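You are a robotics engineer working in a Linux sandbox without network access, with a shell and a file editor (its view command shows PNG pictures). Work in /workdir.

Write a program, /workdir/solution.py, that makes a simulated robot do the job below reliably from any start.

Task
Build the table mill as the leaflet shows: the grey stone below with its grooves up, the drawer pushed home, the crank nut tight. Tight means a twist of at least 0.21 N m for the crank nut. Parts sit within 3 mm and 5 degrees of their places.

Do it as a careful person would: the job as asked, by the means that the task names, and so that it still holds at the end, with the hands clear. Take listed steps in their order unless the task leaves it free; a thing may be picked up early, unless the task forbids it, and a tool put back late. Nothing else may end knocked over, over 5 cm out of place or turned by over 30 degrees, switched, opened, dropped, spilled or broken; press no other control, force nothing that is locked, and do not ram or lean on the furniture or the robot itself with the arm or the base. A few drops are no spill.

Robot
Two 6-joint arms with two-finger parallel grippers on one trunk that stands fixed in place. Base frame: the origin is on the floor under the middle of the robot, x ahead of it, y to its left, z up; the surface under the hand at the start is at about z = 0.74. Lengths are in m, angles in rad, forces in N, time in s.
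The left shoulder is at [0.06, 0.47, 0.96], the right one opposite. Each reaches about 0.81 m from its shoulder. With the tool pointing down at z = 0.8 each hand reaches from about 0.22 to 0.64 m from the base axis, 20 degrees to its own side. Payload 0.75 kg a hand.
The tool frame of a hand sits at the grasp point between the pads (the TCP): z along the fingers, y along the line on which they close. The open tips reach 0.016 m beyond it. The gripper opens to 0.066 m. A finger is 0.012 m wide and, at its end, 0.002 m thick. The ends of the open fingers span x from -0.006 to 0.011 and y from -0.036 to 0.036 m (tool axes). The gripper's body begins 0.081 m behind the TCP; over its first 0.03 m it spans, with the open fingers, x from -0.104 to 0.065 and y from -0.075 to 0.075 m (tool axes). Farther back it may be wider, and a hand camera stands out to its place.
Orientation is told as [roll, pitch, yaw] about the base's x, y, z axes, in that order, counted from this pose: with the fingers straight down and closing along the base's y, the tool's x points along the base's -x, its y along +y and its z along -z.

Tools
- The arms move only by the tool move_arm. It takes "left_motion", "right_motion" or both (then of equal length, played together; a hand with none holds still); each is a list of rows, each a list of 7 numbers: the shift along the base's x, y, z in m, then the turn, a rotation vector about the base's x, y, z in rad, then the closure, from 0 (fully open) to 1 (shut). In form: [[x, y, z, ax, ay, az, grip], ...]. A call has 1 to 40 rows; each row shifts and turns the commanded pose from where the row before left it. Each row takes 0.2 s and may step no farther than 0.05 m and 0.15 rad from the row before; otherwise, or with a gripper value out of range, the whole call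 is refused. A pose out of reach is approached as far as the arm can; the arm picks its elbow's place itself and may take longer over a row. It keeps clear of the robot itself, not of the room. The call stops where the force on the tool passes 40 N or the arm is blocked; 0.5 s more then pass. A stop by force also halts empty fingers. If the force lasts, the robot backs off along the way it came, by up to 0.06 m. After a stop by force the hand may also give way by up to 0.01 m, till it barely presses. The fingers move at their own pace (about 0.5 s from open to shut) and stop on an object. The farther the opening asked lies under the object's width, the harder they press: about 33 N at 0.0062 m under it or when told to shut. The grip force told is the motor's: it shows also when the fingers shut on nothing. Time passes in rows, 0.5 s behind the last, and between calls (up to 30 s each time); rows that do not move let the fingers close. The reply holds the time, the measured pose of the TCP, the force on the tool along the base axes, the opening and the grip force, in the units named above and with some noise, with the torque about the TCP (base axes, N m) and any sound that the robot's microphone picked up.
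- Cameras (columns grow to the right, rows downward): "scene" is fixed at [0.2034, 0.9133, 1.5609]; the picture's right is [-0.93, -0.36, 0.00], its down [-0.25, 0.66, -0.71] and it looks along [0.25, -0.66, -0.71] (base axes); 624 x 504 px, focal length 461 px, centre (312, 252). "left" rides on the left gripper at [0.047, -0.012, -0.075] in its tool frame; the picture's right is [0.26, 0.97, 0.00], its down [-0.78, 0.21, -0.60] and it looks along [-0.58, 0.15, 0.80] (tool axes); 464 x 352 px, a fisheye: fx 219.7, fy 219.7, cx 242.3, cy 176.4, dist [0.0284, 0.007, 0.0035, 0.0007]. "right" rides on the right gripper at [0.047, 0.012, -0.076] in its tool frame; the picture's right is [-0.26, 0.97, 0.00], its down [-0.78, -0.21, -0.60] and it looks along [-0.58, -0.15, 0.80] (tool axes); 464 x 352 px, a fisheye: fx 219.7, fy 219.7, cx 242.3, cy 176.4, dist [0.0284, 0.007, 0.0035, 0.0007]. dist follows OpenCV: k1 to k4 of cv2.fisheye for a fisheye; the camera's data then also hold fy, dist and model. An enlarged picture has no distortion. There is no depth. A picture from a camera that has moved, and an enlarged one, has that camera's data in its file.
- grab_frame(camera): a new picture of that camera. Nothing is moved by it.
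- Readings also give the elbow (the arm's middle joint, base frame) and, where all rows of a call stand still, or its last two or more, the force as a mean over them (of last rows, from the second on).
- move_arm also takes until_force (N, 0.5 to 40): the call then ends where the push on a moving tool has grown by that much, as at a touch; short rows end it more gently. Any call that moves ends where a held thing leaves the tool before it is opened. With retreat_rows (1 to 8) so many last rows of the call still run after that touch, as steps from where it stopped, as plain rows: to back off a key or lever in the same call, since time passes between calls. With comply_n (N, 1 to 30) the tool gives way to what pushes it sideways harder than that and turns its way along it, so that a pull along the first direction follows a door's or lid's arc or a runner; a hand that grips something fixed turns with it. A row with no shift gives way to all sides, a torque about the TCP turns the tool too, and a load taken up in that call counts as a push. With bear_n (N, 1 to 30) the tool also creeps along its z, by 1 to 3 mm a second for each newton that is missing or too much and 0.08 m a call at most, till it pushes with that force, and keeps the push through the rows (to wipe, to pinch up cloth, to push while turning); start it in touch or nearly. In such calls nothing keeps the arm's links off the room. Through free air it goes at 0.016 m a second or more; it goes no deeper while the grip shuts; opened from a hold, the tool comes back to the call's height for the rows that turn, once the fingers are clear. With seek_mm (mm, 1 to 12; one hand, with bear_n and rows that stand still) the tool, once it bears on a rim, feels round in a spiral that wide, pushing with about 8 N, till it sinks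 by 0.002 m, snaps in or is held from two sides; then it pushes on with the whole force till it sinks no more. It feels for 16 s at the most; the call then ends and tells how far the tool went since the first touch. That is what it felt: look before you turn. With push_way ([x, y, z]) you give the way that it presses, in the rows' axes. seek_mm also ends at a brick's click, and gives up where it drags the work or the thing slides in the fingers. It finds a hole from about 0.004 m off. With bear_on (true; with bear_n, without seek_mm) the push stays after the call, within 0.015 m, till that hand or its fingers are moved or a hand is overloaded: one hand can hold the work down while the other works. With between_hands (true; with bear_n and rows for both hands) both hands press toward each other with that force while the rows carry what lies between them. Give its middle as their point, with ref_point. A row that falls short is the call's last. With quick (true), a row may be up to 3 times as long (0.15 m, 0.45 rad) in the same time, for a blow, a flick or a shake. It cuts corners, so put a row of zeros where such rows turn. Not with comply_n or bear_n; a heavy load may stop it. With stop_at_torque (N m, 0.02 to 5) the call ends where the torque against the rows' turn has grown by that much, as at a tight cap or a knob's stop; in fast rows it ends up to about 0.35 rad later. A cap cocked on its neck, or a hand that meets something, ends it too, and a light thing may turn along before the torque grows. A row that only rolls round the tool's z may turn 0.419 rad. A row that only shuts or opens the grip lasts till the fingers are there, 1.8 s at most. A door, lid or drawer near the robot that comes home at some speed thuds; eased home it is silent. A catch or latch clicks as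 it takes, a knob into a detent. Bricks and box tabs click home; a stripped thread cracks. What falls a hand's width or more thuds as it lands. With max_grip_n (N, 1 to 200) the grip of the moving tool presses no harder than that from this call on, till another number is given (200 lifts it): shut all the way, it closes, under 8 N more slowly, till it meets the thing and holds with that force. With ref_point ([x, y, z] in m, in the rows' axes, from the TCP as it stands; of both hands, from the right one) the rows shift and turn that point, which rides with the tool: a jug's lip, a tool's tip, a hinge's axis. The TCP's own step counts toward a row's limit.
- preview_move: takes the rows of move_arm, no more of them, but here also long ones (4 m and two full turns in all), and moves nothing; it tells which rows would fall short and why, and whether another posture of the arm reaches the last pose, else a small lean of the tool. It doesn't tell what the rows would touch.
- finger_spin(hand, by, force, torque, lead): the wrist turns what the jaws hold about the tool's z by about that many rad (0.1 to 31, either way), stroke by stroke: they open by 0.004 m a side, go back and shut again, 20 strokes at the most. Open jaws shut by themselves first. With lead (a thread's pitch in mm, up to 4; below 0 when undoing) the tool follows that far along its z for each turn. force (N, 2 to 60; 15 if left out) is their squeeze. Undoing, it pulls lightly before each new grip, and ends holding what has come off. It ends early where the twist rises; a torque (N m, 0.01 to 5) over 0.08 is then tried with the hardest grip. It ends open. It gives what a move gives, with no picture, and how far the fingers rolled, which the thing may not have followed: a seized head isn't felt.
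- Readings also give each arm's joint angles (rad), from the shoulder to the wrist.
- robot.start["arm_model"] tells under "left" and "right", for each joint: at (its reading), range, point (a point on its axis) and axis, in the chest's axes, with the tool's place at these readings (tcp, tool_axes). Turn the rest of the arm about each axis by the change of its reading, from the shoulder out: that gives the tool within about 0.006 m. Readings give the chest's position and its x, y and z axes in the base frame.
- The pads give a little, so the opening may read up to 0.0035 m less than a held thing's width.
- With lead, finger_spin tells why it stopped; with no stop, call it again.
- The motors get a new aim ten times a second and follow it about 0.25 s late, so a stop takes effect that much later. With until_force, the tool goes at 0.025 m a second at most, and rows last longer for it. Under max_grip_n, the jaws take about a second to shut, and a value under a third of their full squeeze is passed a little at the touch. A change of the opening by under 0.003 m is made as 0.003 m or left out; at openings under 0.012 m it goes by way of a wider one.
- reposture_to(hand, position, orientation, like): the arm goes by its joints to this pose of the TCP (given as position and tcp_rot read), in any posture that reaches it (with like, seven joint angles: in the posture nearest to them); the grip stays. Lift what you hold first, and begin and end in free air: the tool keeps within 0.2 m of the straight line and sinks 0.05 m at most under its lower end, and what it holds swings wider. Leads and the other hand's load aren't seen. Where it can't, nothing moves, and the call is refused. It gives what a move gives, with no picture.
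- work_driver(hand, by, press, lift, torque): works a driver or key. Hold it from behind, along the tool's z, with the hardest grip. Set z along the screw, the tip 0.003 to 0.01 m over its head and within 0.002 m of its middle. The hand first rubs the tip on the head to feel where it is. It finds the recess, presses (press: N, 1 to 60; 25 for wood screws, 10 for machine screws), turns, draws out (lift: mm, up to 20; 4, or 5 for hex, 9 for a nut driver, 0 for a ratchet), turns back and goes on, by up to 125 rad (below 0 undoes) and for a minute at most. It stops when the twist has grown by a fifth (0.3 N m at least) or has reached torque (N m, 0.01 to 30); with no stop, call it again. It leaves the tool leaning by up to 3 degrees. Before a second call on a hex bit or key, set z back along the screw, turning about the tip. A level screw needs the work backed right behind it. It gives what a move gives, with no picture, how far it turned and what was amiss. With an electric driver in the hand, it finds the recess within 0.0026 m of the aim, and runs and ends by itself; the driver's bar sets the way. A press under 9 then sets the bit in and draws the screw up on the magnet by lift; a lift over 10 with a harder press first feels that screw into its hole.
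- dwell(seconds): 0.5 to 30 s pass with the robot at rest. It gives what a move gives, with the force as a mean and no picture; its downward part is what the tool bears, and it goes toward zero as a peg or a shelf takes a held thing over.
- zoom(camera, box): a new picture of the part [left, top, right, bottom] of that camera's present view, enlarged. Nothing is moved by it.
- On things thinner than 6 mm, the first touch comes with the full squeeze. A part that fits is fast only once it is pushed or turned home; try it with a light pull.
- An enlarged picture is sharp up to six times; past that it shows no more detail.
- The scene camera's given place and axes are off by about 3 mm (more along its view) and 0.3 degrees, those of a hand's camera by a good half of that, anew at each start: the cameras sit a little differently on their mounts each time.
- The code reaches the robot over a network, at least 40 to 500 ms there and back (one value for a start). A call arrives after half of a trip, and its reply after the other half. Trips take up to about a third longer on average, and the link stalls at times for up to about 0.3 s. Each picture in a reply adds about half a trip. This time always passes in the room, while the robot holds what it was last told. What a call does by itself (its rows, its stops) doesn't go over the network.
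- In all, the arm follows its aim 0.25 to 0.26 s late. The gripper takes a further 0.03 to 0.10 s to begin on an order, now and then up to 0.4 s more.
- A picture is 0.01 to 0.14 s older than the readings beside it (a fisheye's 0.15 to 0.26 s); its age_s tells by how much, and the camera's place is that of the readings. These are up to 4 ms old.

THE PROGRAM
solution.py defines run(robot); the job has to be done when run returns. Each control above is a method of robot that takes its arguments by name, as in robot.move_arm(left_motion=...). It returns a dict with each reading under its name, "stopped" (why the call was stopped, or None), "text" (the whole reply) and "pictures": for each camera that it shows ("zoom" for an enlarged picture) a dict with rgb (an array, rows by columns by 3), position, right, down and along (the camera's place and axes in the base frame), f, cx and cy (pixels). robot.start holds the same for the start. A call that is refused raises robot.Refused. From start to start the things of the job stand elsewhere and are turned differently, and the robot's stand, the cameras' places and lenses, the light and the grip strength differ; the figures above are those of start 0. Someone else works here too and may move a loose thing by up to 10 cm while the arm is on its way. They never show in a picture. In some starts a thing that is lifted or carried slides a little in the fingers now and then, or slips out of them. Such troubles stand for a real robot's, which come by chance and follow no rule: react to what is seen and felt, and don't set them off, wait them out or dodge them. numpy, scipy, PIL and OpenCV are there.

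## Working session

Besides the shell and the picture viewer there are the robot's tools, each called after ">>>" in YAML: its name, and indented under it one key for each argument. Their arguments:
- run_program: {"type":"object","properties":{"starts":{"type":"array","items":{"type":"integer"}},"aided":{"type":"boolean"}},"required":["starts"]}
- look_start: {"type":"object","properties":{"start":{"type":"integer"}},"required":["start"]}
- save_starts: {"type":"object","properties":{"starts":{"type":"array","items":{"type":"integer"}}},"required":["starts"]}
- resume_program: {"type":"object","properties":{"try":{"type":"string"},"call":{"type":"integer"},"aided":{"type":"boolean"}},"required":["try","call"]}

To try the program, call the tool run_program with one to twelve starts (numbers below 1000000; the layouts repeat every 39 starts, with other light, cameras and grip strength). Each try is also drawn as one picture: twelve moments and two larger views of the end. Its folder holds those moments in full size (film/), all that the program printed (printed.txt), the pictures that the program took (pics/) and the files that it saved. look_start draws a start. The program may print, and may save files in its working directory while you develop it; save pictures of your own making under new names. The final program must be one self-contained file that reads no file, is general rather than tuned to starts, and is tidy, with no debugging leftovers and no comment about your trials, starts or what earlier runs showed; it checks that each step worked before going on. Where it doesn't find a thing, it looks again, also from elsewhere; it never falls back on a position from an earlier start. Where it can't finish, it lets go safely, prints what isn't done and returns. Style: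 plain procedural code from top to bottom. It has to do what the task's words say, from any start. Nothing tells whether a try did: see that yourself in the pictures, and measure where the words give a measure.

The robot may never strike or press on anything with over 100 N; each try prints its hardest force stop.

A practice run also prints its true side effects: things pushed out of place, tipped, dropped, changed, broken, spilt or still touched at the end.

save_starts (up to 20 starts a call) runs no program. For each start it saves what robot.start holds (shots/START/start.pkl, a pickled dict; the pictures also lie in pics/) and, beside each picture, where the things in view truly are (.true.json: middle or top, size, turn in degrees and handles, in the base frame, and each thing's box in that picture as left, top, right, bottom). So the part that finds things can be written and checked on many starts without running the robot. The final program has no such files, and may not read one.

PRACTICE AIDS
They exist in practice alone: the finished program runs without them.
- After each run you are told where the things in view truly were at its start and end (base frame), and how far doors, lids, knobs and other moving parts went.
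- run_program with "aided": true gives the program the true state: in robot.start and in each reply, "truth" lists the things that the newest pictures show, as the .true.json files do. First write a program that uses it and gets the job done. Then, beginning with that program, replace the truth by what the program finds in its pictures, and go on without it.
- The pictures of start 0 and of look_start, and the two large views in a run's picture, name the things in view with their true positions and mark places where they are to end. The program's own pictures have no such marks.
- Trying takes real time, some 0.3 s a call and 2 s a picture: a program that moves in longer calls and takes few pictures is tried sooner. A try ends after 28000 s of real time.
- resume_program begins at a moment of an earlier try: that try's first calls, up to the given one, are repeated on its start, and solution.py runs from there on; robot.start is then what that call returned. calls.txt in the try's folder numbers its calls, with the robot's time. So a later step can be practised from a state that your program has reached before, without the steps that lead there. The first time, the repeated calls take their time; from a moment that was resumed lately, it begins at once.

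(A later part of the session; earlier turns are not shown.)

```bash
cd /workdir; cat src/20_models.py; sed -n 150,279p src/40_arm.py; cat tmp/cp.py; cat dev/mock.py; cat dev/hooks.py
```

```text
# ---------------------------------------------------------------- the kit

TABLE_TOP = 0.740
MAT_TOP = 0.752
QUARTERS = [rot_z(k * np.pi / 2) for k in range(4)]
HALF_TURN = QUARTERS[2]
LEG_HOLES = [(68, -68), (68, 68), (-68, 68), (-68, -68)]
STUD = (0, -140)


def nut_solid():
    a = np.arange(36) * np.pi / 18
    lobes = 13.9 + 1.15 * np.cos(6 * a)
    rings = [(8.8, 0), (8.8, 6.7), (lobes, 6.7), (lobes, 17.8), (4.6, 17.8), (4.6, 0)]
    return skin([np.c_[r * np.cos(a), r * np.sin(a), a * 0 + z] for r, z in rings], 'brass', True)


def frame_solids():
    half = [box(-80, 80, 57, 79, 0, 12, 'maple'), box(26, 38, -57, 57, 0, 12, 'maple'),
            box(-26, 26, 26, 38, 0, 12, 'maple'), hole(68, 68, 12, 6), hole(-68, 68, 12, 6)]
    return half + [placed(s, HALF_TURN) for s in half]


KNOB = placed(lathe([(4.3, 25), (6, 31), (7, 37.5), (4.3, 38.8)], 'brass', 16), rot_y(-np.pi / 2), (0, 0, 17.8))
MESH = dict(
    base=mesh(box(-85, 85, -85, 85, 44, 60, 'oak'), box(-85, 85, -174.5, 85, 0, 8, 'oak'),
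              box(-83, 83, 27.7, 83, 8, 44, 'oak'), box(-83, 83, -83, -27.7, 8, 44, 'oak'),
              box(-31.7, 31.7, -171.3, -85, 8, 60, 'oak'), box(-155, -85, -40, 40, 0, 8, 'oak'),
              box(-154, -85, 27.5, 37, 8, 15.3, 'walnut', 3), box(-154, -85, -37, -27.5, 8, 15.3, 'walnut', 3),
              *[hole(x, y, 60, 5.5) for x, y in LEG_HOLES],
              *[placed(box(64, 76, -18, 18, 60, 68, 'walnut', 3), R) for R in QUARTERS],
              lathe([(13.5, 60), (13.5, 65), (11.4, 68), (7, 68), (5.3, 66), (5.3, 60)], 'brass', hollow=True),
              lathe([(14, 60), (14, 66)], 'brass', at=STUD), lathe([(4, 66), (4, 97), (2.8, 98)], 'steel', 16, STUD)),
    mat=mesh(box(-245, 105, -515, 425, -12, 0, 'mat')),
    rack=mesh(box(-17, 17, -92, 92, 0, 14, 'walnut')),
    block=mesh(box(-17, 17, -17, 17, 0, 24.6, 'oak')),
    drawer=mesh(skin([rectangle(-25.2, 38.8, -26, 26, z, inset) for z, inset in ((0, 0), (32, 0), (32, 4), (3, 4))],
                     'maple'), KNOB),
    knob=mesh(KNOB),
    bed=mesh(lathe([(50, 0), (50, 9), (50, 17.4), (50, 24), (14.2, 24), (14.2, 0)],
                   ['grey', 'iron'] + ['grey'] * 4, 40, hollow=True)),
    spindle=mesh(lathe([(3.5, 0), (5, 2), (5, 62), (3.5, 64)], 'steel', 16)),
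    rynd=mesh(lathe([(24, 0), (24, 2), (16, 2), (16, 11), (13.5, 14), (5.5, 14), (5.5, 0)], 'iron', hollow=True)),
    runner=mesh(lathe([(50, 0), (50, 11.2), (50, 21.6), (50, 30), (16.5, 30), (16.5, 0)],
                      ['cream', 'iron'] + ['cream'] * 4, 40, hollow=True)),
    case=mesh(lathe([(63, 0), (63, 74), (26, 74), (26, 64), (56, 64), (56, 0)], 'maple', 8, hollow=True),
              *[lathe([(63.8, z), (63.8, z + 5.5), (62, z + 5.5), (62, z)], 'brass', 8, hollow=True)
                for z in (14.5, 52.5)]),
    damsel=mesh(lathe([(9.4, 0), (9.4, 12), (6.8, 16), (6.8, 28.4), (8.9, 30), (8.9, 53), (7, 55)], 'brass', 16)),
    leg=mesh(lathe([(3, 0), (5, 3), (5, 15), (8.9, 15), (8.9, 24), (8.3, 26), (8.3, 104), (8.9, 106),
                    (8.9, 115), (5, 115), (5, 127), (3, 130)], 'walnut', 16)),
    frame=mesh(*frame_solids()),
    hopper=mesh(lathe([(22, 0), (25, 4), (25, 14), (32, 14), (32, 18), (29, 18), (48, 56), (48, 72), (44, 72),
                       (44, 56), (8, 7), (8, 0)], 'walnut', 4, hollow=True)),
    lid=mesh(box(-49, 49, -49, 49, 7.5, 11.6, 'maple'), box(-40, 40, -40, 40, 0, 7.5, 'maple'),
             lathe([(8.9, 11.6), (8.9, 28), (6, 31)], 'walnut', 16)),
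    crank=mesh(lathe([(13, 0), (13, 14), (4.6, 14), (4.6, 0)], 'iron', hollow=True),
               box(10, 59, -6.6, 6.6, 0.5, 8, 'iron'),
               prism([(-10, 7.5), (-37.6, 18.4), (-43.6, 0), (-37.6, -18.4), (-10, -7.5)], 0.5, 13.7, 'iron'),
               lathe([(7.8, 8), (7.8, 43), (5.3, 46)], 'red', 16, (53, 0))),
    nut=mesh(nut_solid()))

# The leaflet's order. For each part: its seat on the base (mm), and the heights over the seat (mm) at which it is
# free of everything and at which its fit begins. The drawer's seat is on its runners, the nut's on top of its thread.
STEPS = dict(drawer=((-127, 0, 8), 8, 8), bed=((0, 0, 60), 8, 8), spindle=((0, 0, 44), 40, 24),
             rynd=((0, 0, 84), 24, 24), runner=((0, 0, 86), 22, 12), case=((0, 0, 60), 64, 8),
             damsel=((0, 0, 98), 36, 10),
             **{f'leg{k + 1}': ((x, y, 45), 15, 15) for k, (x, y) in enumerate(LEG_HOLES)},
             frame=((0, 0, 160), 15, 15), hopper=((0, 0, 158), 17, 14), crank=((*STUD, 66), 32, 32),
             lid=((0, 0, 223), 8, 8), nut=((*STUD, 87.5), 10.5, 10.5))
DRAWER_HOME = (-58, 0, 8)
NUT_HOME = (*STUD, 80)

# What a part is slipped onto where that has some play: the things, and the height of their tips (mm).
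BEARERS = dict(rynd=(['spindle'], 64), runner=(['rynd'], 14), damsel=(['spindle'], 64),
               frame=(['leg1', 'leg2', 'leg3', 'leg4'], 130))

# For each kind of part: how far out its fit reaches (mm), and how far askew it may go in and be let go (rad).
FITS = dict(drawer=(30, 0.04), bed=(14, 0.04), spindle=(5, 0.025), rynd=(6, 0.04), runner=(16, 0.04), case=(60, 0.04),
            damsel=(9, 0.025), leg=(9, 0.018), frame=(96, 0.016), hopper=(25, 0.04), crank=(5, 0.03), lid=(40, 0.04),
            nut=(5, 0.04))
SLIM = ('spindle', 'damsel', 'leg')
HEAVY = ('bed', 'runner', 'case')

# In how many turns about its upright axis a part looks the same; ROUND stands for any.
ROUND = 24
FOLD = dict(drawer=1, bed=ROUND, spindle=ROUND, rynd=ROUND, runner=ROUND, case=8, damsel=ROUND, leg=ROUND, frame=2,
            hopper=4, lid=4, crank=1, nut=6)

# Where the fingers may pinch a part: the middle, the heading of the closing line in degrees (None: upright), the
# width, how far the tips reach past the middle, and a cost for the less firm holds.
PINCHES = dict(
    drawer=[((x, 0, 25), 90, 52, 6, 0.1) for x in (-14, 7, 28)]
    + [((x, y, 26), 90, 4, 6, 0.3) for x in (-5, 18) for y in (-24, 24)]
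    + [((x, 0, 28), 0, 4, 5, 0.5) for x in (-23.2, 36.8)]
    + [((7, y, 16), None, 32, 7, 3) for y in (-22, 22)] + [((7, 0, 7), 90, 52, 6, 3)],
    bed=[((0, 32, 22), 90, 39, 11, 0)],
    spindle=[((0, 0, z), 90, 10, depth, cost) for z, depth, cost in ((54, 7, 0), (44, 7, 0.2), (50, 2, 1))],
    rynd=[((0, 0, 10), 90, 32, 4.5, 0), ((0, 0, 1), 90, 48, 5, 4)],
    runner=[((0, 33, 28), 90, 36, 9, 0)],
    case=[((0, 44.5, 71), 90, 38, 8.5, 0)],
    damsel=[((0, 0, z), 90, 18, depth, cost)
            for z, depth, cost in ((47, 7, 0), (38, 7, 0.3), (7, 7, 0.5), (46, 4, 0.6), (45, 2, 1.3), (6, 3, 1.3))],
    leg=[((0, 0, z), 90, 17, 9, 0) for z in (35, 50, 65, 80, 95)] + [((0, 0, z), 90, 17, 4, 0.8) for z in (55, 75)],
    frame=[((x, 68, 7), 90, 22, 5, abs(x) / 100) for x in (-52, 0, 52)]
    + [((32, y, 7), 0, 12, 5, abs(y) / 150) for y in (-44, 0, 44)] + [((0, 32, 7), 90, 12, 5, 0)],
    hopper=[((x, 46, 65), 90, 4, 6, abs(x) / 50) for x in (-20, 0, 20)] + [((0, 0, 7), 90, 50, 6, 0.3)],
    lid=[((0, 0, 22), a, 18, 6, 0) for a in range(0, 90, 15)],
    crank=[((0, 0, 9), a, 26, 6, 0) for a in (60, 75, 90, 105, 120)] + [((-33, 0, 8), 90, 33, 5, 1.5)]
    + [((24, 0, 5), 90, 13, 3, 1.0)] + [((53, 0, 30), a, 16, 8, 1 + 2 * np.sin(a * DEG)) for a in range(0, 180, 15)]
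    + [((x, y, 7), None, 13, 5, 4) for x, y in ((-28, -8), (-28, 8))] + [((25, 0, 4), None, 7.5, 4, 4)],
    nut=[((0, 0, 13), 90, 26, 5, 0), ((0, 0, 12), 0, 30, 5, 2), ((0, 0, 10.5), 0, 30, 2, 3)])


# ---------------------------------------------------------------- the robot's shape

def finger_meshes(side):
    """A finger's end, whose edges are known exactly, and the rest of it."""
    flip = np.diag([1, side, 1])
    joint = rectangle(-17.6, 16.8, 4.4, 21.8, -28)
    end = mesh(placed(skin([joint, rectangle(-1.6, 8.5, -0.1, 1, 16)], 'hand'), flip), grain=2)
    lengthwise = (end['V'][end['E']][:, :, 2] > -20 * MM).any(1)
    end.update({key: end[key][lengthwise] for key in ('E', 'sides', 'drawn')})
    rest = [rectangle(-22, 22, 6, 27, -85), rectangle(-28, 29, 6, 27, -56), rectangle(-24, 29, 5, 27, -43), joint]
    return end, mesh(placed(skin(rest, 'hand'), flip), grain=6)


FINGER = {side: finger_meshes(side) for side in (1, -1)}
PALM = mesh(prism([(-24, -76), (20, -76), (28, 0), (20, 76), (-24, 76), (-38, 0)], -105, -74, 'hand'),
            box(-36, 28, -28, 28, -225, -105, 'hand'),
            placed(prism([(-117, -122), (-76, -145), (-36, -137), (-36, -110), (-104, -89)], -26, 26, 'hand'),
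                   rot_x(np.pi / 2)), grain=10)
CAMERA_MOUNT = mesh(box(22, 65, -24, 24, -88, -70, 'hand'), grain=7)
UPPER_LINK = mesh(box(-25, 25, -26, 26, 0, 255, 'hand'), box(-25, 85, -57, 57, 255, 325, 'hand'), grain=20)
FORE_LINK = mesh(box(-30, 32, -57, 57, -20, 55, 'hand'), box(-28, 30, -34, 34, 55, 322, 'hand'), grain=20)
PEDESTAL = mesh(lathe([(105, -220), (105, -60), (60, -60), (60, 40)], 'hand', 8), grain=20)
    note(robot.start)


# ---------------------------------------------------------------- moving

def stretch(hand, a, b):
    """About how far any point of the hand goes between two postures."""
    way = difference(chain(hand, a)[0], chain(hand, b)[0])
    return max(norm(way[:3]) + 0.12 * norm(way[3:]), 0.12 * np.abs(a - b).max())


def send(hand, aims, rest=0, **options):
    """Leads the motors' aim through these joint angles. Returns why the arm stopped early, if it did."""
    arm = ARM[hand]
    before = chain(hand, arm['aim'])[0]
    rows = []
    for aim in aims:
        T = chain(hand, aim)[0]
        aim = np.clip(solve(hand, T[:3, 3], T[:3, :3], LEAST_BEND) if aim[2] < 0.5 else aim, *JOINT_ENDS)
        T = chain(hand, aim)[0]
        step = difference(T, before)
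        count = int(max(norm(step[:3]) / 0.049, norm(step[3:]) / 0.148)) + 1
        rows += [[*(step / count).tolist(), arm['grip']]] * count
        before, arm['aim'] = T, aim
    rows += [[0, 0, 0, 0, 0, 0, arm['grip']]] * rest
    for first in range(0, len(rows), 40):
        reply = RIG['robot'].move_arm(**{hand + '_motion': rows[first:first + 40]}, **options)
        note(reply)
        if reply['stopped'] or 'out of reach' in reply['text']:
            arm.update(aim=arm['q'], slack=np.zeros(6))
            return reply['stopped'] or 'is at the end of its reach'
    return None


def halt_if(hand, stopped):
    if stopped:
        raise (Slip if 'left the tool' in stopped else Setback)(f'the {hand} arm {stopped.split(";")[0]}')


def follow(hand, path, rest=0, **options):
    """Takes the joints through the path, allowing for their friction and droop."""
    arm = ARM[hand]
    at, aim, aims = arm['q'], arm['aim'], []
    for q in path:
        step = q - at
        slack = np.clip(arm['slack'] + step * FRICTION / 0.0005, -FRICTION, FRICTION)
        aim = aim + step + slack - arm['slack'] + droop(hand, q) - droop(hand, at)
        aims.append(aim)
        at, arm['slack'] = q, slack
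    halt_if(hand, send(hand, aims, rest, **options))


def set_opening(hand, width, **options):
    ARM[hand]['grip'] = float(np.clip(1 - width / FULL_OPENING, 0, 1))
    send(hand, [], 1, **options)


def relax(hand, joints=1):
    """Takes the motors' aim to where the tool, as it stands, presses no more. joints: which of them yield."""
    arm = ARM[hand]
    send(hand, [arm['aim'] + joints * (arm['q'] + arm['sag'] - arm['aim'])], 1)
    arm['slack'] = arm['slack'] * (1 - joints)


def within_reach(hand, T, point):
    """The pose T, tipped about this point of the tool if that is needed to keep the elbow bent."""
    centre, wrist = apply(T, [point, -HAND_LENGTH * UP])
    lever = np.cross(wrist - centre, unit(ARM[hand]['shoulder'] - wrist))
    for angle in np.arange(0, 0.25, 0.004):
        tipped = twist(np.r_[0, 0, 0, angle * unit(lever)], centre) @ T
        if joints_for(hand, tipped)[2] > 0.56:
            break
    return tipped


def miss(hand, T, point=(0, 0, 0)):
    """Shift of a point of the tool, and turn, that are left to reach T."""
    return difference(T @ pose(point), tool_pose(hand) @ pose(point))


def nudge(hand, T, point=(0, 0, 0), askew=0.022):
    """One short move that takes a point of the tool to where it is at T. The arm makes small turns inexactly, so
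    unless the tool is more askew than that, the aim is only shifted, by what does best against the friction."""
    arm, left = ARM[hand], miss(hand, T, point)
    q, aim, slack = arm['q'], arm['aim'], arm['slack']
    if norm(left[3:]) > askew:
        follow(hand, np.linspace(q, joints_for(hand, T), int(norm(left[:3]) / PACE) + 2)[1:], 1)
        return
    aimed = chain(hand, aim)[0]
    effect = jacobian(hand, q, apply(chain(hand, q)[0], point))
    cause = np.linalg.inv(jacobian(hand, aim, aimed[:3, 3]))[:, :3]
    rng = np.random.default_rng(0)
    bands = FRICTION * rng.uniform(0.8, 1.3, (24, 6))
    slacks = bands * np.clip(1.1 * slack / FRICTION + 0.2 * rng.normal(size=(24, 6)), -1, 1)
    shift = left[:3]
    for spread in (6, 3, 1.5, 0.7, 0.3):
        shifts = shift + spread * MM * np.r_[np.zeros((1, 3)), rng.normal(size=(200, 3))]
        leads = slacks + (shifts @ cause.T)[:, None]
        misses = ((leads - np.clip(leads, -bands, bands)) @ effect.T - left) * [1, 1, 0.5, 0.02, 0.02, 0.02]
        shift = shifts[(misses ** 2).sum((1, 2)).argmin()]
    shares = np.linspace(0, 1, int(norm(left[:3]) / PACE) + 2)[1:, None]
    halt_if(hand, send(hand, [solve(hand, p, aimed[:3, :3]) for p in aimed[:3, 3] + shares * shift], 1))
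    moved, asked = arm['q'] - q, arm['aim'] - aim
    arm['slack'] = np.where((moved * asked > 0) & (np.abs(moved) > 0.005), np.sign(moved) * FRICTION,
                            np.clip(slack + asked - moved, -FRICTION, FRICTION))


def settle(hand, T, within=1.0 * MM, point=(0, 0, 0), tries=6, askew=0.022):
    """Brings the tool to T, so that this point of it is right to within that much sideways."""
    for _ in range(tries):
        left = miss(hand, T, point)
        if norm(left[3:]) < askew and norm(left[:3] * [1, 1, 0.4]) < within:
            return
        nudge(hand, T, point, askew)


def slide(hand, T, stride=0.012, push=4.0, point=(0, 0, 0), askew=0.035):
    """Moves a point of the tool straight to where it is at T, stride by stride, unless something holds it back with
    about that force. Returns how much of the way is left."""
    way = miss(hand, T, point)[:3]
    length, direction = norm(way), unit(way)
    done, behind = 0.0, 0.0
    for _ in range(int(length / stride) + 14):
        goal = min(done + stride, length)
        nudge(hand, shifted(T, (goal - length) * direction), point, askew)
        before, done = done, length - miss(hand, T, point)[:3] @ direction
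        behind = behind + goal - done if done - before < 0.6 * (goal - before) else 0.0
        if done > length - 1.2 * MM or behind * SPRING > push:
            break
    return length - done
import glob
def pic_files(d):
    fs=[f for f in sorted(glob.glob(d+'/pics/*.png'),key=lambda f:int(os.path.basename(f).split('_')[0])) if '/000_' not in f]
    calls=[int(l.split()[0]) for l in open(d+'/calls.txt') if l[0].isdigit() and l.split()[-1] in ('zoom','grab_frame')]
    print(len(fs),len(calls))
    return dict(zip(calls,fs))
exec(open('/workdir/dev/env2.py').read())
NAME={'flour drawer':'drawer','bed stone':'bed','mill spindle':'spindle','iron rynd':'rynd','runner stone':'runner','stone case':'case','brass damsel':'damsel','turned leg':'leg','hopper frame':'frame','mill hopper':'hopper','hopper lid':'lid','crank handle':'crank','crank nut':'nut'}
YAW0={'drawer':90,'frame':90}
class Fake: pass
def load_start(s):
    r=Fake(); r.start=pickle.load(open(f'/workdir/shots/{s}/start.pkl','rb')); PLACE.clear(); connect(r); return r
def true_places(s):
    ts=truth(s); sp=[t for t in ts if t['name']=='mill spindle'][0]['centre']; off=np.r_[sp[0]-.35,sp[1]-.52,0]
    B=pose(np.array([.525,.155,.752])+off)
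    out=dict(base=B,mat=B,rack=B@pose([-.175,-.395,0]),block=B@pose([-.175,.365,0]))
    keep=dict(PLACE); PLACE.update(out)
    for k in range(4): out[f'leg{k+1}']=out['rack']@pose([0,.075-.05*k,0])
    for t in ts:
        n=NAME[t['name']]
        if n=='leg': continue
        m=MESH[n]; R=rot_z((t['yaw']+YAW0.get(n,0))*DEG)
        if t['tilt']>45: R=R@min(rests(n),key=lambda R:abs(np.degrees(np.arccos(R[2,2]))-t['tilt']))
        c=np.r_[t['centre'][:2],.752]+R@(m['mass_centre']-m['centre'])*[1,1,0]
        out[n]=laid(m,R,c[None])[0] if t['tilt'] else pose(np.r_[t['centre'][:2],.752]-R@(m['centre']*[1,1,0]),R)
    PLACE.clear(); PLACE.update(keep)
    return out
def load_state(path):
    s = pickle.load(open(path, 'rb')); ARM.update(s['ARM']); PLACE.clear(); PLACE.update(s['PLACE']); RIG.update(s['RIG'])
def load_pic(path):
    d=json.load(open(path[:-4]+'.json')); d=d.get('camera',d) if isinstance(d.get('camera'),dict) else d
    d['rgb']=np.array(Image.open(path).convert('RGB')); p=picture(d); p['image']=d['rgb']; cam=path.split('_')[-1][:-4]
    if cam in ARM:
        take_reading(cam,p['T']@inv(ARM[cam]['told_mount'])); p['T']=lens_of(cam)['T']; p['robot']=robot_in_view(cam)
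    return p


# ---- development hooks
import os, sys, time, pickle, copy, traceback
os.makedirs('dbg', exist_ok=True)
np.set_printoptions(precision=1, suppress=True, linewidth=200)
cv2.setNumThreads(1)
DEV = dict(n=0, t=0.0, log=open('log.txt', 'w'), depth=0, k=0, cpu=time.process_time())
def fmt(x): return '[' + ' '.join(f'{v:.1f}'.replace('-0.0', '0').replace('.0', '') for v in x) + ']' if isinstance(x, np.ndarray) and x.ndim == 1 else str(x)
def log(*a):
    DEV['log'].write(f"[{DEV['n']} {DEV['t']:.0f} {time.process_time() - DEV['cpu']:.0f}]" + ' ' * DEV['depth'] + ' ' + ' '.join(' '.join(map(fmt, a)).split()) + '\n'); DEV['log'].flush()
class Proxy:
    def __init__(s, r): s.r = r; s.start = r.start; s.Refused = r.Refused
    def __getattr__(s, name):
        f = getattr(s.r, name)
        def call(**k):
            r = f(**k); DEV['n'] += 1; DEV['t'] = r.get('t', DEV['t'])
            if name not in ('grab_frame', 'zoom'):
                DEV['g'] = max(r['left_gripper_force'], r['right_gripper_force'])
                extra = [l for l in r['text'].split('\n') if l and not l.startswith(('t:', 'left_', 'right_', 'chest')) and 'joints allow' not in l and 'stops so far' not in l]
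                if extra or r['stopped']: log('REPLY', r['stopped'], extra)
            if DEV.get('until', 1e9) < DEV['t']: raise RuntimeError('time')
            return r
        return call
def traced(name, show=None, state=False):
    f = globals()[name]
    def g(*a, **k):
        if state: save_state(name)
        log('>', name, *[x for x in a if isinstance(x, (str, float, int))]); DEV['depth'] += 1
        try: r = f(*a, **k)
        except Setback as e: log('! Setback', e); raise
        finally: DEV['depth'] -= 1
        if show: log('<', name, show(r, *a, **k))
        return r
    globals()[name] = g
def flat(t): return [y for x in t for y in flat(x)] if isinstance(t, tuple) else [t]
def quiet(name, show):
    f = globals()[name]
    def g(*a, **k):
        n = DEV['n']; r = f(*a, **k); log(name, f"({DEV['n'] - n})", *flat(show(r, *a, **k))); return r
    globals()[name] = g
def save_state(tag):
    rig = {k: v for k, v in RIG.items() if k not in ('robot', 'scene')}
    slim = lambda p: {k: v for k, v in p.items() if k in ('T', 'f', 'dist', 'c', 'valid', 'robot') and k != 'robot'}
    pickle.dump(dict(ARM={h: dict(a, lens=slim(a['lens'])) for h, a in ARM.items()}, PLACE=PLACE, RIG=dict(rig, scene=slim(RIG['scene']))), open(f"dbg/state_{DEV['n']}.pkl", 'wb'))
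def overlay(pic, bodies, others, tag, crop=None):
    im = np.clip(255 * (pic['rgb'] / 255) ** 0.8, 0, 255).astype(np.uint8)
    im = cv2.resize(im, None, fx=2, fy=2, interpolation=cv2.INTER_CUBIC)
    for B, O, col in ((others, bodies, (0, 200, 255)), (bodies, others, (0, 255, 0))):
        if B:
            u = ((project(pic, outline(pic, B, O, gap=2, most=1500)[0]) + .5) * 2).astype(int)
            ok = (u[:, 0] >= 0) & (u[:, 1] >= 0) & (u[:, 0] < im.shape[1]) & (u[:, 1] < im.shape[0]); im[u[ok, 1], u[ok, 0]] = col
    if pic.get('camera') != 'scene': im = im[::-1, ::-1]
    cv2.imwrite(f"dbg/{DEV['n']:04d}_{tag}_{pic.get('camera')}.jpg", im[..., ::-1], [1, 85])
_picture = picture
def picture(d): return dict(_picture(d), rgb=d['rgb'])
_align = align
def align(*a, **k):
    DEV['fit'] = _align(*a, **k); return DEV['fit']
_measure = measure
def measure(name, pics, prior, *a, **k):
    T0 = PLACE[name]; c = MESH[kind(name)]['centre']; r = _measure(name, pics, prior, *a, **k); T = PLACE[name]
    each = [refine([p], [(MESH[kind(name)], T)], all_but(name), apply(T0, c), prior * 1e-3, np.zeros(prior.shape[1]), (1,), 300) for p in pics]
    score = sum(e['support'] for e in each) / max(1, sum(e['count'] for e in each))
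    log('measure', name, r, f"score {score:.2f}", ' '.join(f"{p['camera'][0]}:{e['score']:.2f}/{e['count']}" for p, e in list(zip(pics, each))[:4]), 'moved', difference(T @ pose(c), T0 @ pose(c)) * 1e3)
    if DRAW or not r or score < 0.52:
        for p in pics[:3]: overlay(p, [(MESH[kind(name)], T)], all_but(name), name)
    if name in STEPS and norm((T - seat_of(name))[:2, 3]) < 0.01: log('  OFF', name, difference(T, seat_of(name))[:5] * 1e3, 'yaw', round(np.degrees(wrap(heading((inv(seat_of(name)) @ T)[:3, 0]), 2 * np.pi / FOLD[kind(name)])), 1), holder(name) or 'free')
    return r
_calibrate = calibrate
def calibrate(pic, *a):
    h = pic['camera']; T0 = tool_pose(h); r = _calibrate(pic, *a); f = DEV['fit']
    log('calibrate', h, r, f"score {f['score']:.2f}/{f['count']}", difference(tool_pose(h), T0) * 1e3, 'r', ARM[h]['error'][12:] * 1e3)
    if not r: overlay(pic, all_but(), [], 'cal')
    return r
_send = send
def send(hand, aims, rest=0, **o):
    r = _send(hand, aims, rest, **o); a = ARM[hand]
    print(hand, a['held'], *np.r_[a['q'], a['aim'], a['slack'], a['wrench'], a['width']].round(4), file=DEV.setdefault('j', open('joints.txt', 'a')), flush=True)
    return r
def tilt_of(T): return round(np.degrees(np.arccos(-T[2, 2])))
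DRAW = False
quiet('settle', lambda r, h, T, within=0, point=(0, 0, 0), *a, **k: (h, miss(h, T, point) * 1e3))
quiet('slide', lambda r, h, T, stride=0, push=0, point=(0, 0, 0), *a, **k: (h, f'left {r * 1e3:.1f}', miss(h, T, point) * 1e3, ARM[h]['wrench'][:3]))
quiet('travel', lambda r, h, T: (h, miss(h, T, (0, 0, 0)) * 1e3))
quiet('relax', lambda r, h, *a: (h, ARM[h]['wrench'][:3]))
quiet('set_opening', lambda r, h, w, **k: (h, f"{w * 1e3:.1f} -> {ARM[h]['width'] * 1e3:.1f}"))
quiet('calibrate_mount', lambda r, h, s: (h, difference(ARM[h]['mount'], ARM[h]['told_mount']) * 1e3, DEV['fit']['score']))
quiet('plan_fetching', lambda r, name, *a: (name, round(r[0], 1), r[1] and (r[1]['hand'], 'tilt', tilt_of(PLACE[name] @ r[1]['G']), 'camz', round((PLACE[name] @ r[1]['G'])[2, 0], 2), 'w', round(r[1]['width'] * 1e3, 1), 'at', r[1]['G'][:3, 3] * 1e3)))
_check_base = check_base
def check_base():
    T = PLACE['base']; r = _check_base(); log('check_base', f"{DEV['fit']['score']:.2f}/{DEV['fit']['count']}", difference(PLACE['base'], T)[[0, 1, 5]] * 1e3); return r
_accept = accept
def accept(found, least=0.4):
    _accept(found, least)
    for name in sorted({f[2] for f in found}):
        if name not in PLACE or max(f[0] for f in found if f[2] == name) < 0.5: log('finds', name, name in PLACE, *[f"{s:.2f}@{(apply(T, MESH[kind(name)]['centre'])[:2] * 1e3).round()}" for s, T, n in sorted(found, key=lambda f: -f[0]) if n == name][:5])
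for _n in ('survey', 'take', 'hand_over', 'set_down', 'push_drawer', 'tighten', 'turn_crank', 'clear_runners', 'take_stock', 'put_away'): traced(_n, state=_n != 'survey')
quiet('all_in_place', lambda r: r)
quiet('plan_strokes', lambda r: (r[0], 'tilt', tilt_of(r[1]), 'az', round(np.degrees(heading(r[1][:3, 2]))), 'camz', round(r[1][2, 0], 2)))
_follow = follow
def follow(hand, path, rest=0, **o):
    _follow(hand, path, rest, **o); a = ARM[hand]
    if rest == 2: log('swing', len(path), 'az', round(np.degrees(heading(tool_pose(hand)[:3, 2]))), 'TZ', round((a['wrench'][3:] + np.cross((tool_pose(hand) - PLACE['nut'])[:3, 3], a['wrench'][:3]))[2], 2), 'w', round(a['width'] * 1e3, 1), 'g', DEV.get('g'), (tool_pose(hand) - PLACE['nut'])[:3, 3] * 1e3, a['wrench'][:3])
traced('mount', state=True)
_print = print
def print(*a, **k):
    if 'file' not in k: log('PRINT', *a)
    _print(*a, **k)
QUIET = True
_run = run
def run(robot):
    try: (main if 'main' in globals() else _run)(Proxy(robot))
    except Exception: log(traceback.format_exc()); _print(traceback.format_exc()[-300:])
    import resource; save_state('end'); log('END', 'MB', resource.getrusage(0).ru_maxrss // 1024)
def restore(robot, path):
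    s = pickle.load(open(path, 'rb')); ARM.update(s['ARM']); PLACE.update(s['PLACE']); RIG.update(mounted=[], lost={}, whim=0.0, friction=[0.14]); RIG.update(s['RIG'], robot=robot); DEV['n'] = int(path.split('_')[-1][:-4])
```

```bash
cd /workdir; ls runs | tail -12; ls runs/061_start233 | head; sed -n 130,215p runs/061_start233/calls.txt | cut -c1-150; cat tmp/v1.py; grep -n -A45 "mount spindle" runs/052_*/log.txt | cut -c1-220 | head -120
```

```text
060_start2
060_start3
061_start225
061_start226
061_start227
061_start228
061_start229
061_start230
061_start231
061_start232
061_start233
061_start234
calls.txt
film
film.png
pics
printed.txt
solution.py
130 248.3 s move_arm
131 249.7 s move_arm
132 251.2 s move_arm
133 252.6 s move_arm
134 253.7 s move_arm
135 259.9 s move_arm
136 263.1 s move_arm
137 263.2 s grab_frame
138 263.5 s zoom
139 263.8 s zoom
140 265.4 s move_arm
141 266.5 s move_arm
142 267.7 s move_arm
143 267.9 s grab_frame
144 268.1 s zoom
145 268.4 s zoom
146 269.7 s move_arm
147 270.7 s move_arm
148 271.9 s move_arm
149 273.2 s move_arm
150 273.3 s grab_frame
151 273.6 s zoom
152 273.9 s zoom
153 275.2 s move_arm
154 277.1 s move_arm
155 278.3 s move_arm
156 279.6 s move_arm
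157 281.2 s move_arm
158 282.6 s move_arm
159 282.8 s grab_frame
160 283.1 s zoom
161 283.4 s zoom
162 283.7 s zoom
163 284.1 s zoom
164 284.3 s zoom
165 284.6 s zoom
166 292.1 s move_arm
167 292.3 s grab_frame
168 292.5 s zoom
169 295.0 s move_arm
170 296.1 s move_arm
171 297.7 s move_arm
172 298.9 s move_arm
173 299.1 s grab_frame
174 300.6 s move_arm
175 301.9 s move_arm
176 303.1 s move_arm
177 304.1 s move_arm
178 305.7 s move_arm
179 307.1 s move_arm
180 308.6 s move_arm
181 310.0 s move_arm
182 310.1 s grab_frame
183 310.4 s zoom
184 320.9 s move_arm
185 322.1 s move_arm
186 328.0 s move_arm
187 328.1 s grab_frame
188 328.4 s zoom
189 328.7 s zoom
190 331.7 s move_arm
191 333.1 s move_arm
192 334.6 s move_arm
193 335.8 s move_arm
194 335.9 s grab_frame
195 336.2 s zoom
196 336.5 s zoom
197 339.2 s move_arm
198 340.3 s move_arm
199 341.5 s move_arm
200 342.6 s move_arm
201 343.6 s move_arm
202 344.6 s move_arm
203 345.9 s move_arm
204 346.9 s move_arm
205 347.1 s grab_frame
206 347.4 s zoom
207 347.6 s zoom
208 350.4 s move_arm
209 351.6 s move_arm
210 352.6 s move_arm
211 353.7 s move_arm
212 354.7 s move_arm
213 354.9 s grab_frame
214 355.1 s zoom
215 355.4 s zoom
import os,sys,glob,json,numpy as np,cv2
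from PIL import Image
exec(open('/workdir/tmp/cp.py').read())
d=sys.argv[1]; a,b=map(int,sys.argv[2:4]); kinds=sys.argv[4].split(','); cols=int(sys.argv[5]) if len(sys.argv)>5 else 5
F=pic_files(d); T={int(l.split()[0]):l.split()[1] for l in open(d+'/calls.txt') if l[0].isdigit()}
ims=[]
for n,f in F.items():
    k=f.split('_')[-1][:-4]
    if a<=n<=b and k in kinds:
        im=np.array(Image.open(f).convert('RGB')); im=(255*(im/255)**0.75).astype(np.uint8)
        if k in('left','right'): im=im[::-1,::-1]
        w=1900//cols; im=np.ascontiguousarray(cv2.resize(im,(w,int(w*.76)),interpolation=cv2.INTER_AREA if im.shape[1]>w else cv2.INTER_CUBIC))
        cv2.putText(im,f'{n} {k} {T[n]}',(4,16),0,.55,(0,255,0),2); ims.append(im)
print(len(ims)); ims=ims[:cols*5]; ims+=[ims[0]*0]*(-len(ims)%cols)
Image.fromarray(np.vstack([np.hstack(ims[i:i+cols]) for i in range(0,len(ims),cols)])).save(sys.argv[6] if len(sys.argv)>6 else 'tmp/a.png')
runs/052_start101/log.txt:182:[174 362 91] > mount spindle
runs/052_start101/log.txt-183-[176 362 92]  all_in_place (2) True
runs/052_start101/log.txt-184-[176 362 94]  plan_fetching (0) spindle 1.0 left tilt 15 camz 0.26 w 9.8 at [4.6 1.2 62]
runs/052_start101/log.txt-185-[176 362 94]  > take spindle 0.045
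runs/052_start101/log.txt-186-[177 374 94]   travel (1) left [-0.4 0.9 -1.8 -3.6 0.9 11.2]
runs/052_start101/log.txt-187-[178 374 95]   calibrate left True score 0.80/488 [0.5 -0.8 0.1 0 0.3 0.7] r [0.3 -0.6 0.1 0 0.1 0.7]
runs/052_start101/log.txt-188-[179 374 96]   measure spindle True score 0.54 l:0.48/33 s:0.57/53 moved [0.6 -0.2 -0.8 1.8 0.2 0]
runs/052_start101/log.txt-189-[181 379 96]   settle (2) left [1.5 -0.4 0.9 -2.2 -6.7 -0.3]
runs/052_start101/log.txt-190-[183 382 96]   slide (2) left left -1.1 [0.3 -1 1.2 -5.5 1.7 -8.4] [0.1 1.8 2.2]
runs/052_start101/log.txt-191-[184 382 96]   calibrate left True score 0.79/442 [0 -0.3 0 0.5 -0.2 0.6] r [0.2 -0.6 0.1 0.5 -0.1 0.9]
runs/052_start101/log.txt-192-[184 382 97]   measure spindle True score 0.62 l:0.62/45 moved [0.2 0.2 0 0.3 0.2 0]
runs/052_start101/log.txt-193-[184 382 97]   settle (0) left [0.3 -0.1 -1.2 -5.4 1.6 -9.8]
runs/052_start101/log.txt-194-[187 387 97]   slide (3) left left -0.1 [0.6 -0.4 0 -6.4 -0.2 -9.9] [0.7 2 2.5]
runs/052_start101/log.txt-195-[187 387 97]   settle (0) left [0.6 -0.4 0 -6.4 -0.2 -9.9]
runs/052_start101/log.txt-196-[188 388 97]   set_opening (1) left 0.0 -> 8.8
runs/052_start101/log.txt-197-[192 395 97]   slide (4) left left -0.0 [-0.1 0.5 0 7.3 -21.2 2.9] [1.9 0.2 -4.5]
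runs/052_start101/log.txt-198-[193 395 97]   calibrate left True score 0.82/395 [0.3 -0.3 0.1 0.4 -0.9 0.3] r [0.4 -0.5 0.2 0.6 -0.9 0.7]
runs/052_start101/log.txt-199-[194 395 98]   measure spindle True score 0.54 l:0.43/62 s:0.79/27 moved [0.1 0 0.6 3.6 -12.5 -2.6]
runs/052_start101/log.txt-200-[194 395 98]  > set_down left 0.04 0.024 0
runs/052_start101/log.txt-201-[195 405 99]   travel (1) left [-2.3 -1.1 -1.8 3.4 7.9 -4.2]
runs/052_start101/log.txt-202-[197 408 100]   calibrate left True score 0.63/648 [0.5 -0.2 0.8 0.8 -0.1 0.4] r [0.4 -0.2 0.8 0.8 -0.1 0.4]
runs/052_start101/log.txt-203-[198 408 100]   calibrate right True score 0.71/267 [0.1 -0.4 -0.6 0.6 1.4 0.3] r [0.2 -0.3 -0.5 0.8 0.7 0.1]
runs/052_start101/log.txt-204-[199 408 101]   measure spindle True score 0.61 l:0.51/61 r:0.58/90 s:0.90/29 moved [-0.2 -0.1 -0.9 -10.2 5.8 9.7]
runs/052_start101/log.txt-205-[199 408 101]   OFF spindle [3.2 -1.5 70.9 -11.3 8.2] yaw 0.9 left
runs/052_start101/log.txt-206-[200 412 101]   settle (1) left [0.4 -2.3 -0.9 2.4 -4.7 1]
runs/052_start101/log.txt-207-[203 416 101]   slide (3) left left -0.1 [-0.2 0.7 0 -5.7 -5 2.3] [-5.6 2.9 2]
runs/052_start101/log.txt-208-[204 416 101]   calibrate left True score 0.65/566 [0.1 -0.4 -0.1 0.5 0.5 0.1] r [0.4 -0.4 0.3 0.9 0.4 0.3]
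runs/052_start101/log.txt-209-[205 416 101]   calibrate right True score 0.68/318 [0.1 0 0 0 0 0.6] r [0.2 -0.2 -0.4 0.7 0.6 0.6]
runs/052_start101/log.txt-210-[206 416 103]   measure spindle True score 0.58 l:0.50/62 r:0.55/92 s:0.84/27 moved [0.3 -0.1 0.4 3.2 -6.6 0.4]
runs/052_start101/log.txt-211-[206 416 103]   OFF spindle [1.3 -2.2 35.8 7.5 -6] yaw -0.1 left
runs/052_start101/log.txt-212-[207 421 103]   settle (1) left [1.1 -0.6 0.3 -13.1 -5.7 5.4]
runs/052_start101/log.txt-213-[209 423 103]   slide (2) left left 0.4 [-0.1 -0.2 -0.4 -9.3 3.2 2.4] [3.7 -2.1 1.4]
runs/052_start101/log.txt-214-[209 423 103]   settle (0) left [-0.1 -0.2 -1.4 -9.3 3.2 2.4]
runs/052_start101/log.txt-215-[212 428 103]   slide (3) left left -1.0 [0.5 -0.6 1 -10.4 3.3 1.3] [-3.4 1.6 1.4]
runs/052_start101/log.txt-216-[213 428 103]   calibrate left True score 0.66/530 [0.4 0.1 -0.3 0.6 0.2 0] r [0.5 -0.2 -0.1 1 0.4 0.2]
runs/052_start101/log.txt-217-[214 428 103]   calibrate right True score 0.69/370 [0 0.2 0.1 0.3 0.4 -0.1] r [0.2 0 -0.3 0.9 0.9 0.5]
runs/052_start101/log.txt-218-[214 428 106]   measure spindle True score 0.50 l:0.49/55 r:0.51/54 moved [0 0.3 -0.2 10.7 1.3 1.7]
runs/052_start101/log.txt-219-[214 428 106]   OFF spindle [0.2 -0.4 12.8 16.6 -14.9] yaw 0.0 left
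runs/052_start101/log.txt-220-[216 434 106]   slide (2) left left 0.7 [0 -1.4 -0.7 -22.6 1.9 -4.1] [-3.1 2.6 1.6]
runs/052_start101/log.txt-221-[217 435 106]   settle (1) left [-0.2 -0.9 -0.9 -0.8 -0.8 8.3]
runs/052_start101/log.txt-222-[217 435 106]   settle (0) left [-0.2 -0.9 0 -0.8 -0.8 8.3]
runs/052_start101/log.txt-223-[218 435 106]   calibrate left True score 0.66/482 [-0.1 -0.2 0.1 0.7 0.2 -0.6] r [0.3 -0.3 0.1 1.3 0.4 -0.5]
runs/052_start101/log.txt-224-[219 435 106]   calibrate right True score 0.69/382 [0 0 0 0.1 0.2 0.1] r [0.2 0 -0.3 0.9 1 0.5]
runs/052_start101/log.txt-225-[219 435 107]   measure spindle True score 0.51 l:0.47/54 r:0.57/38 moved [-0.1 0.3 0 13.2 1.4 0.4]
runs/052_start101/log.txt-226-[219 435 107]   OFF spindle [0.6 -0.1 -0.6 13.6 -7.2] yaw -0.4 left
runs/052_start101/log.txt-227-[220 438 107]   relax (1) left [-0.8 0.4 0.7]
--
runs/052_start105/log.txt:245:[275 490 91] > mount spindle
runs/052_start105/log.txt-246-[277 490 92]  all_in_place (2) True
runs/052_start105/log.txt-247-[277 490 93]  plan_fetching (0) spindle 1.7 left tilt 30 camz -0.5 w 9.8 at [0 2.3 63]
runs/052_start105/log.txt-248-[277 490 93]  > take spindle 0.045
runs/052_start105/log.txt-249-[278 504 94]   travel (1) left [2 0.8 -1.6 -4 6 11.3]
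runs/052_start105/log.txt-250-[279 504 94]   calibrate left True score 0.60/700 [-1.9 0.3 -1.4 2.2 3.1 -2.8] r [-1.4 0.5 -1.2 1.6 3.1 -2.6]
runs/052_start105/log.txt-251-[279 504 95]   measure spindle True score 0.57 l:0.57/47 moved [0 -0.7 -0.1 0.1 -0.7 0]
runs/052_start105/log.txt-252-[281 507 95]   settle (2) left [2.1 -0.7 1.2 -3.6 -1.8 7]
runs/052_start105/log.txt-253-[283 510 95]   slide (2) left left 0.7 [-0.1 -0.3 -0.6 -6.5 4.2 -0.7] [0.6 1.6 2.5]
runs/052_start105/log.txt-254-[284 510 95]   calibrate left True score 0.58/700 [-0.4 0 -0.5 -0.3 -0.3 -1.8] r [-1.2 0.3 -1.2 0.7 1.7 -3.2]
runs/052_start105/log.txt-255-[284 510 95]   measure spindle True score 0.64 l:0.64/58 moved [0 -0.1 -0.1 -0.2 -0.2 0]
runs/052_start105/log.txt-256-[284 510 95]   settle (0) left [-1.3 -0.1 -1.7 -4.4 3 0.4]
runs/052_start105/log.txt-257-[287 516 95]   slide (3) left left 0.4 [0.1 -0.5 -0.3 -3 -3.9 -0.5] [-2.8 -0.1 2.8]
runs/052_start105/log.txt-258-[287 516 95]   settle (0) left [0.1 -0.5 -0.3 -3 -3.9 -0.5]
runs/052_start105/log.txt-259-[288 517 95]   set_opening (1) left 0.0 -> 8.7
runs/052_start105/log.txt-260-[292 524 95]   slide (4) left left 0.5 [0.1 0.4 0.5 5.3 -15.2 10.2] [-0.4 0.3 -4.9]
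runs/052_start105/log.txt-261-[293 524 95]   calibrate left True score 0.62/700 [-0.8 0.2 -0.5 -0.4 2.6 -2.1] r [-1.2 0.3 -0.9 -0.3 3.1 -3.2]
runs/052_start105/log.txt-262-[293 524 96]   measure spindle True score 0.74 l:0.74/81 moved [0.5 0 0.8 17.2 9.2 2.5]
runs/052_start105/log.txt-263-[293 524 96]  > set_down left 0.04 0.024 0
runs/052_start105/log.txt-264-[294 532 96]   travel (1) left [0.2 1.5 -4.7 2.2 3.1 -4]
runs/052_start105/log.txt-265-[296 538 97]   calibrate left True score 0.64/700 [0.6 0.6 0 -3.5 -1.4 -2] r [0.5 0.5 -0.1 -3.3 -1.2 -2]
runs/052_start105/log.txt-266-[297 538 97]   calibrate right True score 0.67/501 [1 1 0.7 4.7 -8.4 -0.2] r [0.5 0.6 0.1 4.1 -7.2 -0.3]
runs/052_start105/log.txt-267-[298 538 97]   measure spindle True score 0.70 l:0.62/82 r:0.75/89 s:0.87/20 moved [-0.8 0.2 0.7 5.8 -11.1 1.2]
runs/052_start105/log.txt-268-[298 538 97]   OFF spindle [1.7 -2 74.6 -10.1 -14.2] yaw 0.1 left
runs/052_start105/log.txt-269-[299 541 97]   settle (1) left [0.9 2.1 -1.7 -0.7 9 -0.1]
runs/052_start105/log.txt-270-[302 546 97]   slide (3) left left -0.0 [0.4 -0.8 0 -4.1 8 2.2] [1.5 -0.9 3.6]
runs/052_start105/log.txt-271-[303 546 97]   calibrate left True score 0.62/653 [0.1 -0.4 -0.2 -1.5 -1.2 -1.1] r [0.4 0 -0.2 -3.5 -1.9 -2.3]
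runs/052_start105/log.txt-272-[304 546 97]   calibrate right True score 0.67/485 [-0.1 0.4 -0.1 0.7 -2 0] r [0.4 0.8 -0.1 4 -7.8 -0.3]
runs/052_start105/log.txt-273-[305 546 99]   measure spindle True score 0.64 l:0.62/81 r:0.62/87 s:0.80/22 moved [-0.2 0.2 -0.2 11.5 2.9 -1.8]
runs/052_start105/log.txt-274-[305 546 99]   OFF spindle [0.2 1.1 34.9 8.7 -12.5] yaw -0.3 left
runs/052_start105/log.txt-275-[305 546 99]   settle (0) left [-0.2 -1.1 -1.9 -13.2 6.2 5.2]
runs/052_start105/log.txt-276-[307 552 99]   slide (2) left left -2.5 [1.1 -1.3 2.7 -15.5 0.7 3.5] [-1.9 1 2.1]
runs/052_start105/log.txt-277-[308 554 99]   settle (1) left [0.1 -0.9 0.4 -20.8 -6 0.7]
runs/052_start105/log.txt-278-[311 558 99]   slide (3) left left 0.6 [0.5 -0.8 -0.6 -12.9 4.1 3.3] [0.6 -1.4 2.7]
runs/052_start105/log.txt-279-[312 558 100]   calibrate left True score 0.65/581 [0.2 0.2 -0.1 -1.5 -0.6 -0.8] r [0.4 0.1 -0.2 -3.3 -1.5 -2]
runs/052_start105/log.txt-280-[313 558 100]   calibrate right True score 0.66/470 [-0.2 0.1 0.2 0.7 -1.4 -0.4] r [0.2 0.7 0.1 3.8 -7.6 -0.6]
runs/052_start105/log.txt-281-[313 558 101]   measure spindle True score 0.57 l:0.60/64 r:0.54/53 moved [-0.4 0.2 0.1 8.7 14.4 1.4]
runs/052_start105/log.txt-282-[313 558 101]   OFF spindle [-0.1 1.1 14 22.5 -1.6] yaw -0.1 left
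runs/052_start105/log.txt-283-[316 564 101]   slide (3) left left -0.4 [0.6 -0.9 0.5 -22.7 -13.7 0.1] [-0.9 0.2 3.7]
runs/052_start105/log.txt-284-[317 565 101]   settle (1) left [0.1 0.3 -2 1.2 5.7 0.1]
runs/052_start105/log.txt-285-[317 565 101]   settle (0) left [0.1 0.3 0 1.2 5.7 0.1]
runs/052_start105/log.txt-286-[318 565 101]   calibrate left True score 0.68/541 [0.2 0.1 -0.1 -1.1 -0.3 -1.2] r [0.4 0.2 -0.2 -3.3 -1.2 -2.5]
runs/052_start105/log.txt-287-[319 565 101]   calibrate right True score 0.67/409 [-0.3 0.1 0.1 0.4 -1.9 -0.6] r [-0.1 0.7 0.2 3.7 -8.2 -1.1]
runs/052_start105/log.txt-288-[319 565 102]   measure spindle True score 0.62 l:0.63/44 r:0.62/35 moved [-0.2 0.3 0 14.9 9.2 -1.5]
runs/052_start105/log.txt-289-[319 565 102]   OFF spindle [0.5 0.5 0 12 -3.3] yaw -0.2 left
runs/052_start105/log.txt-290-[320 569 102]   relax (1) left [8 -6.4 1.1]
--
runs/052_start106/log.txt:161:[155 314 65] > mount spindle
runs/052_start106/log.txt-162-[157 314 66]  all_in_place (2) True
runs/052_start106/log.txt-163-[157 314 68]  plan_fetching (0) spindle 1.0 left tilt 15 camz 0.26 w 9.8 at [4.6 1.2 62]
runs/052_start106/log.txt-164-[157 314 68]  > take spindle 0.045
runs/052_start106/log.txt-165-[158 324 68]   travel (1) left [-2 0.6 -6.5 8.1 15.4 -1.8]
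runs/052_start106/log.txt-166-[159 324 68]   calibrate left True score 0.70/541 [0.5 0.5 -0.2 0.9 5 0.3] r [0.3 0.4 -0.3 0.9 4.4 0.2]
runs/052_start106/log.txt-167-[160 324 70]   measure spindle True score 0.55 l:0.40/33 s:0.61/82 moved [0.3 -0.2 -0.6 0.9 0.9 0]
runs/052_start106/log.txt-168-[162 329 70]   settle (2) left [1.7 -1.1 0.8 -1.7 -3.6 -0.6]
runs/052_start106/log.txt-169-[164 332 70]   slide (2) left left 0.0 [0.1 0.5 -0.1 -3.9 5.8 4.2] [1.5 0 2.7]
runs/052_start106/log.txt-170-[165 332 70]   calibrate left True score 0.70/389 [0 -0.2 -0.1 2 3.8 0.7] r [0.2 0.1 -0.4 2.3 5.9 0.8]
runs/052_start106/log.txt-171-[165 332 70]   measure spindle True score 0.52 l:0.52/45 moved [0.4 0 0 0.5 0.5 0]
runs/052_start106/log.txt-172-[165 332 70]   settle (0) left [-0.1 0.6 -2.4 -5 1.9 2.8]
runs/052_start106/log.txt-173-[168 337 70]   slide (3) left left 0.1 [0.8 0.2 -0.2 -4.8 3.1 1.5] [1.4 -0.1 2.3]
runs/052_start106/log.txt-174-[168 337 70]   settle (0) left [0.8 0.2 -0.2 -4.8 3.1 1.5]
runs/052_start106/log.txt-175-[169 338 70]   set_opening (1) left 0.0 -> 8.8
runs/052_start106/log.txt-176-[173 345 70]   slide (4) left left 0.1 [-0.3 0.2 0.1 7.3 -22.4 2.8] [3.2 -0.3 -5]
runs/052_start106/log.txt-177-[174 345 70]   calibrate left True score 0.71/307 [0.2 0 0 1.1 1 0.5] r [0.2 0.1 -0.2 1.9 3.2 0.8]
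runs/052_start106/log.txt-178-[175 345 72]   measure spindle True score 0.58 l:0.42/49 s:0.66/92 moved [0.4 0.1 -0.3 0.5 -9.8 -9.5]
runs/052_start106/log.txt-179-[175 345 72]  > set_down left 0.04 0.024 0
runs/052_start106/log.txt-180-[176 352 72]   travel (1) right [2.3 1.4 -0.6 4.3 1.5 -0.4]
runs/052_start106/log.txt-181-[178 363 73]   travel (2) left [0.3 -1.6 0.9 1.1 -3 -1.8]
runs/052_start106/log.txt-182-[180 368 73]   calibrate left True score 0.59/700 [0.6 -0.2 0.2 3 3.8 0.7] r [0.4 -0.1 0.2 2.7 3.4 0.6]
runs/052_start106/log.txt-183-[181 368 73]   calibrate right True score 0.72/180 [-0.4 -1.4 -1.1 -3.3 2.1 -1.8] r [-0.3 -0.9 -0.9 -2.9 1.4 -1.7]
runs/052_start106/log.txt-184-[181 368 74]   measure spindle True score 0.53 l:0.42/50 r:0.58/99 moved [0.3 0 0.1 0.3 6.7 4]
runs/052_start106/log.txt-185-[181 368 74]   OFF spindle [2.4 0.9 69.8 -16.3 -0.3] yaw 0.4 left
runs/052_start106/log.txt-186-[182 371 74]   settle (1) left [-0.4 1 -3.3 3.7 -8.4 0.3]
```

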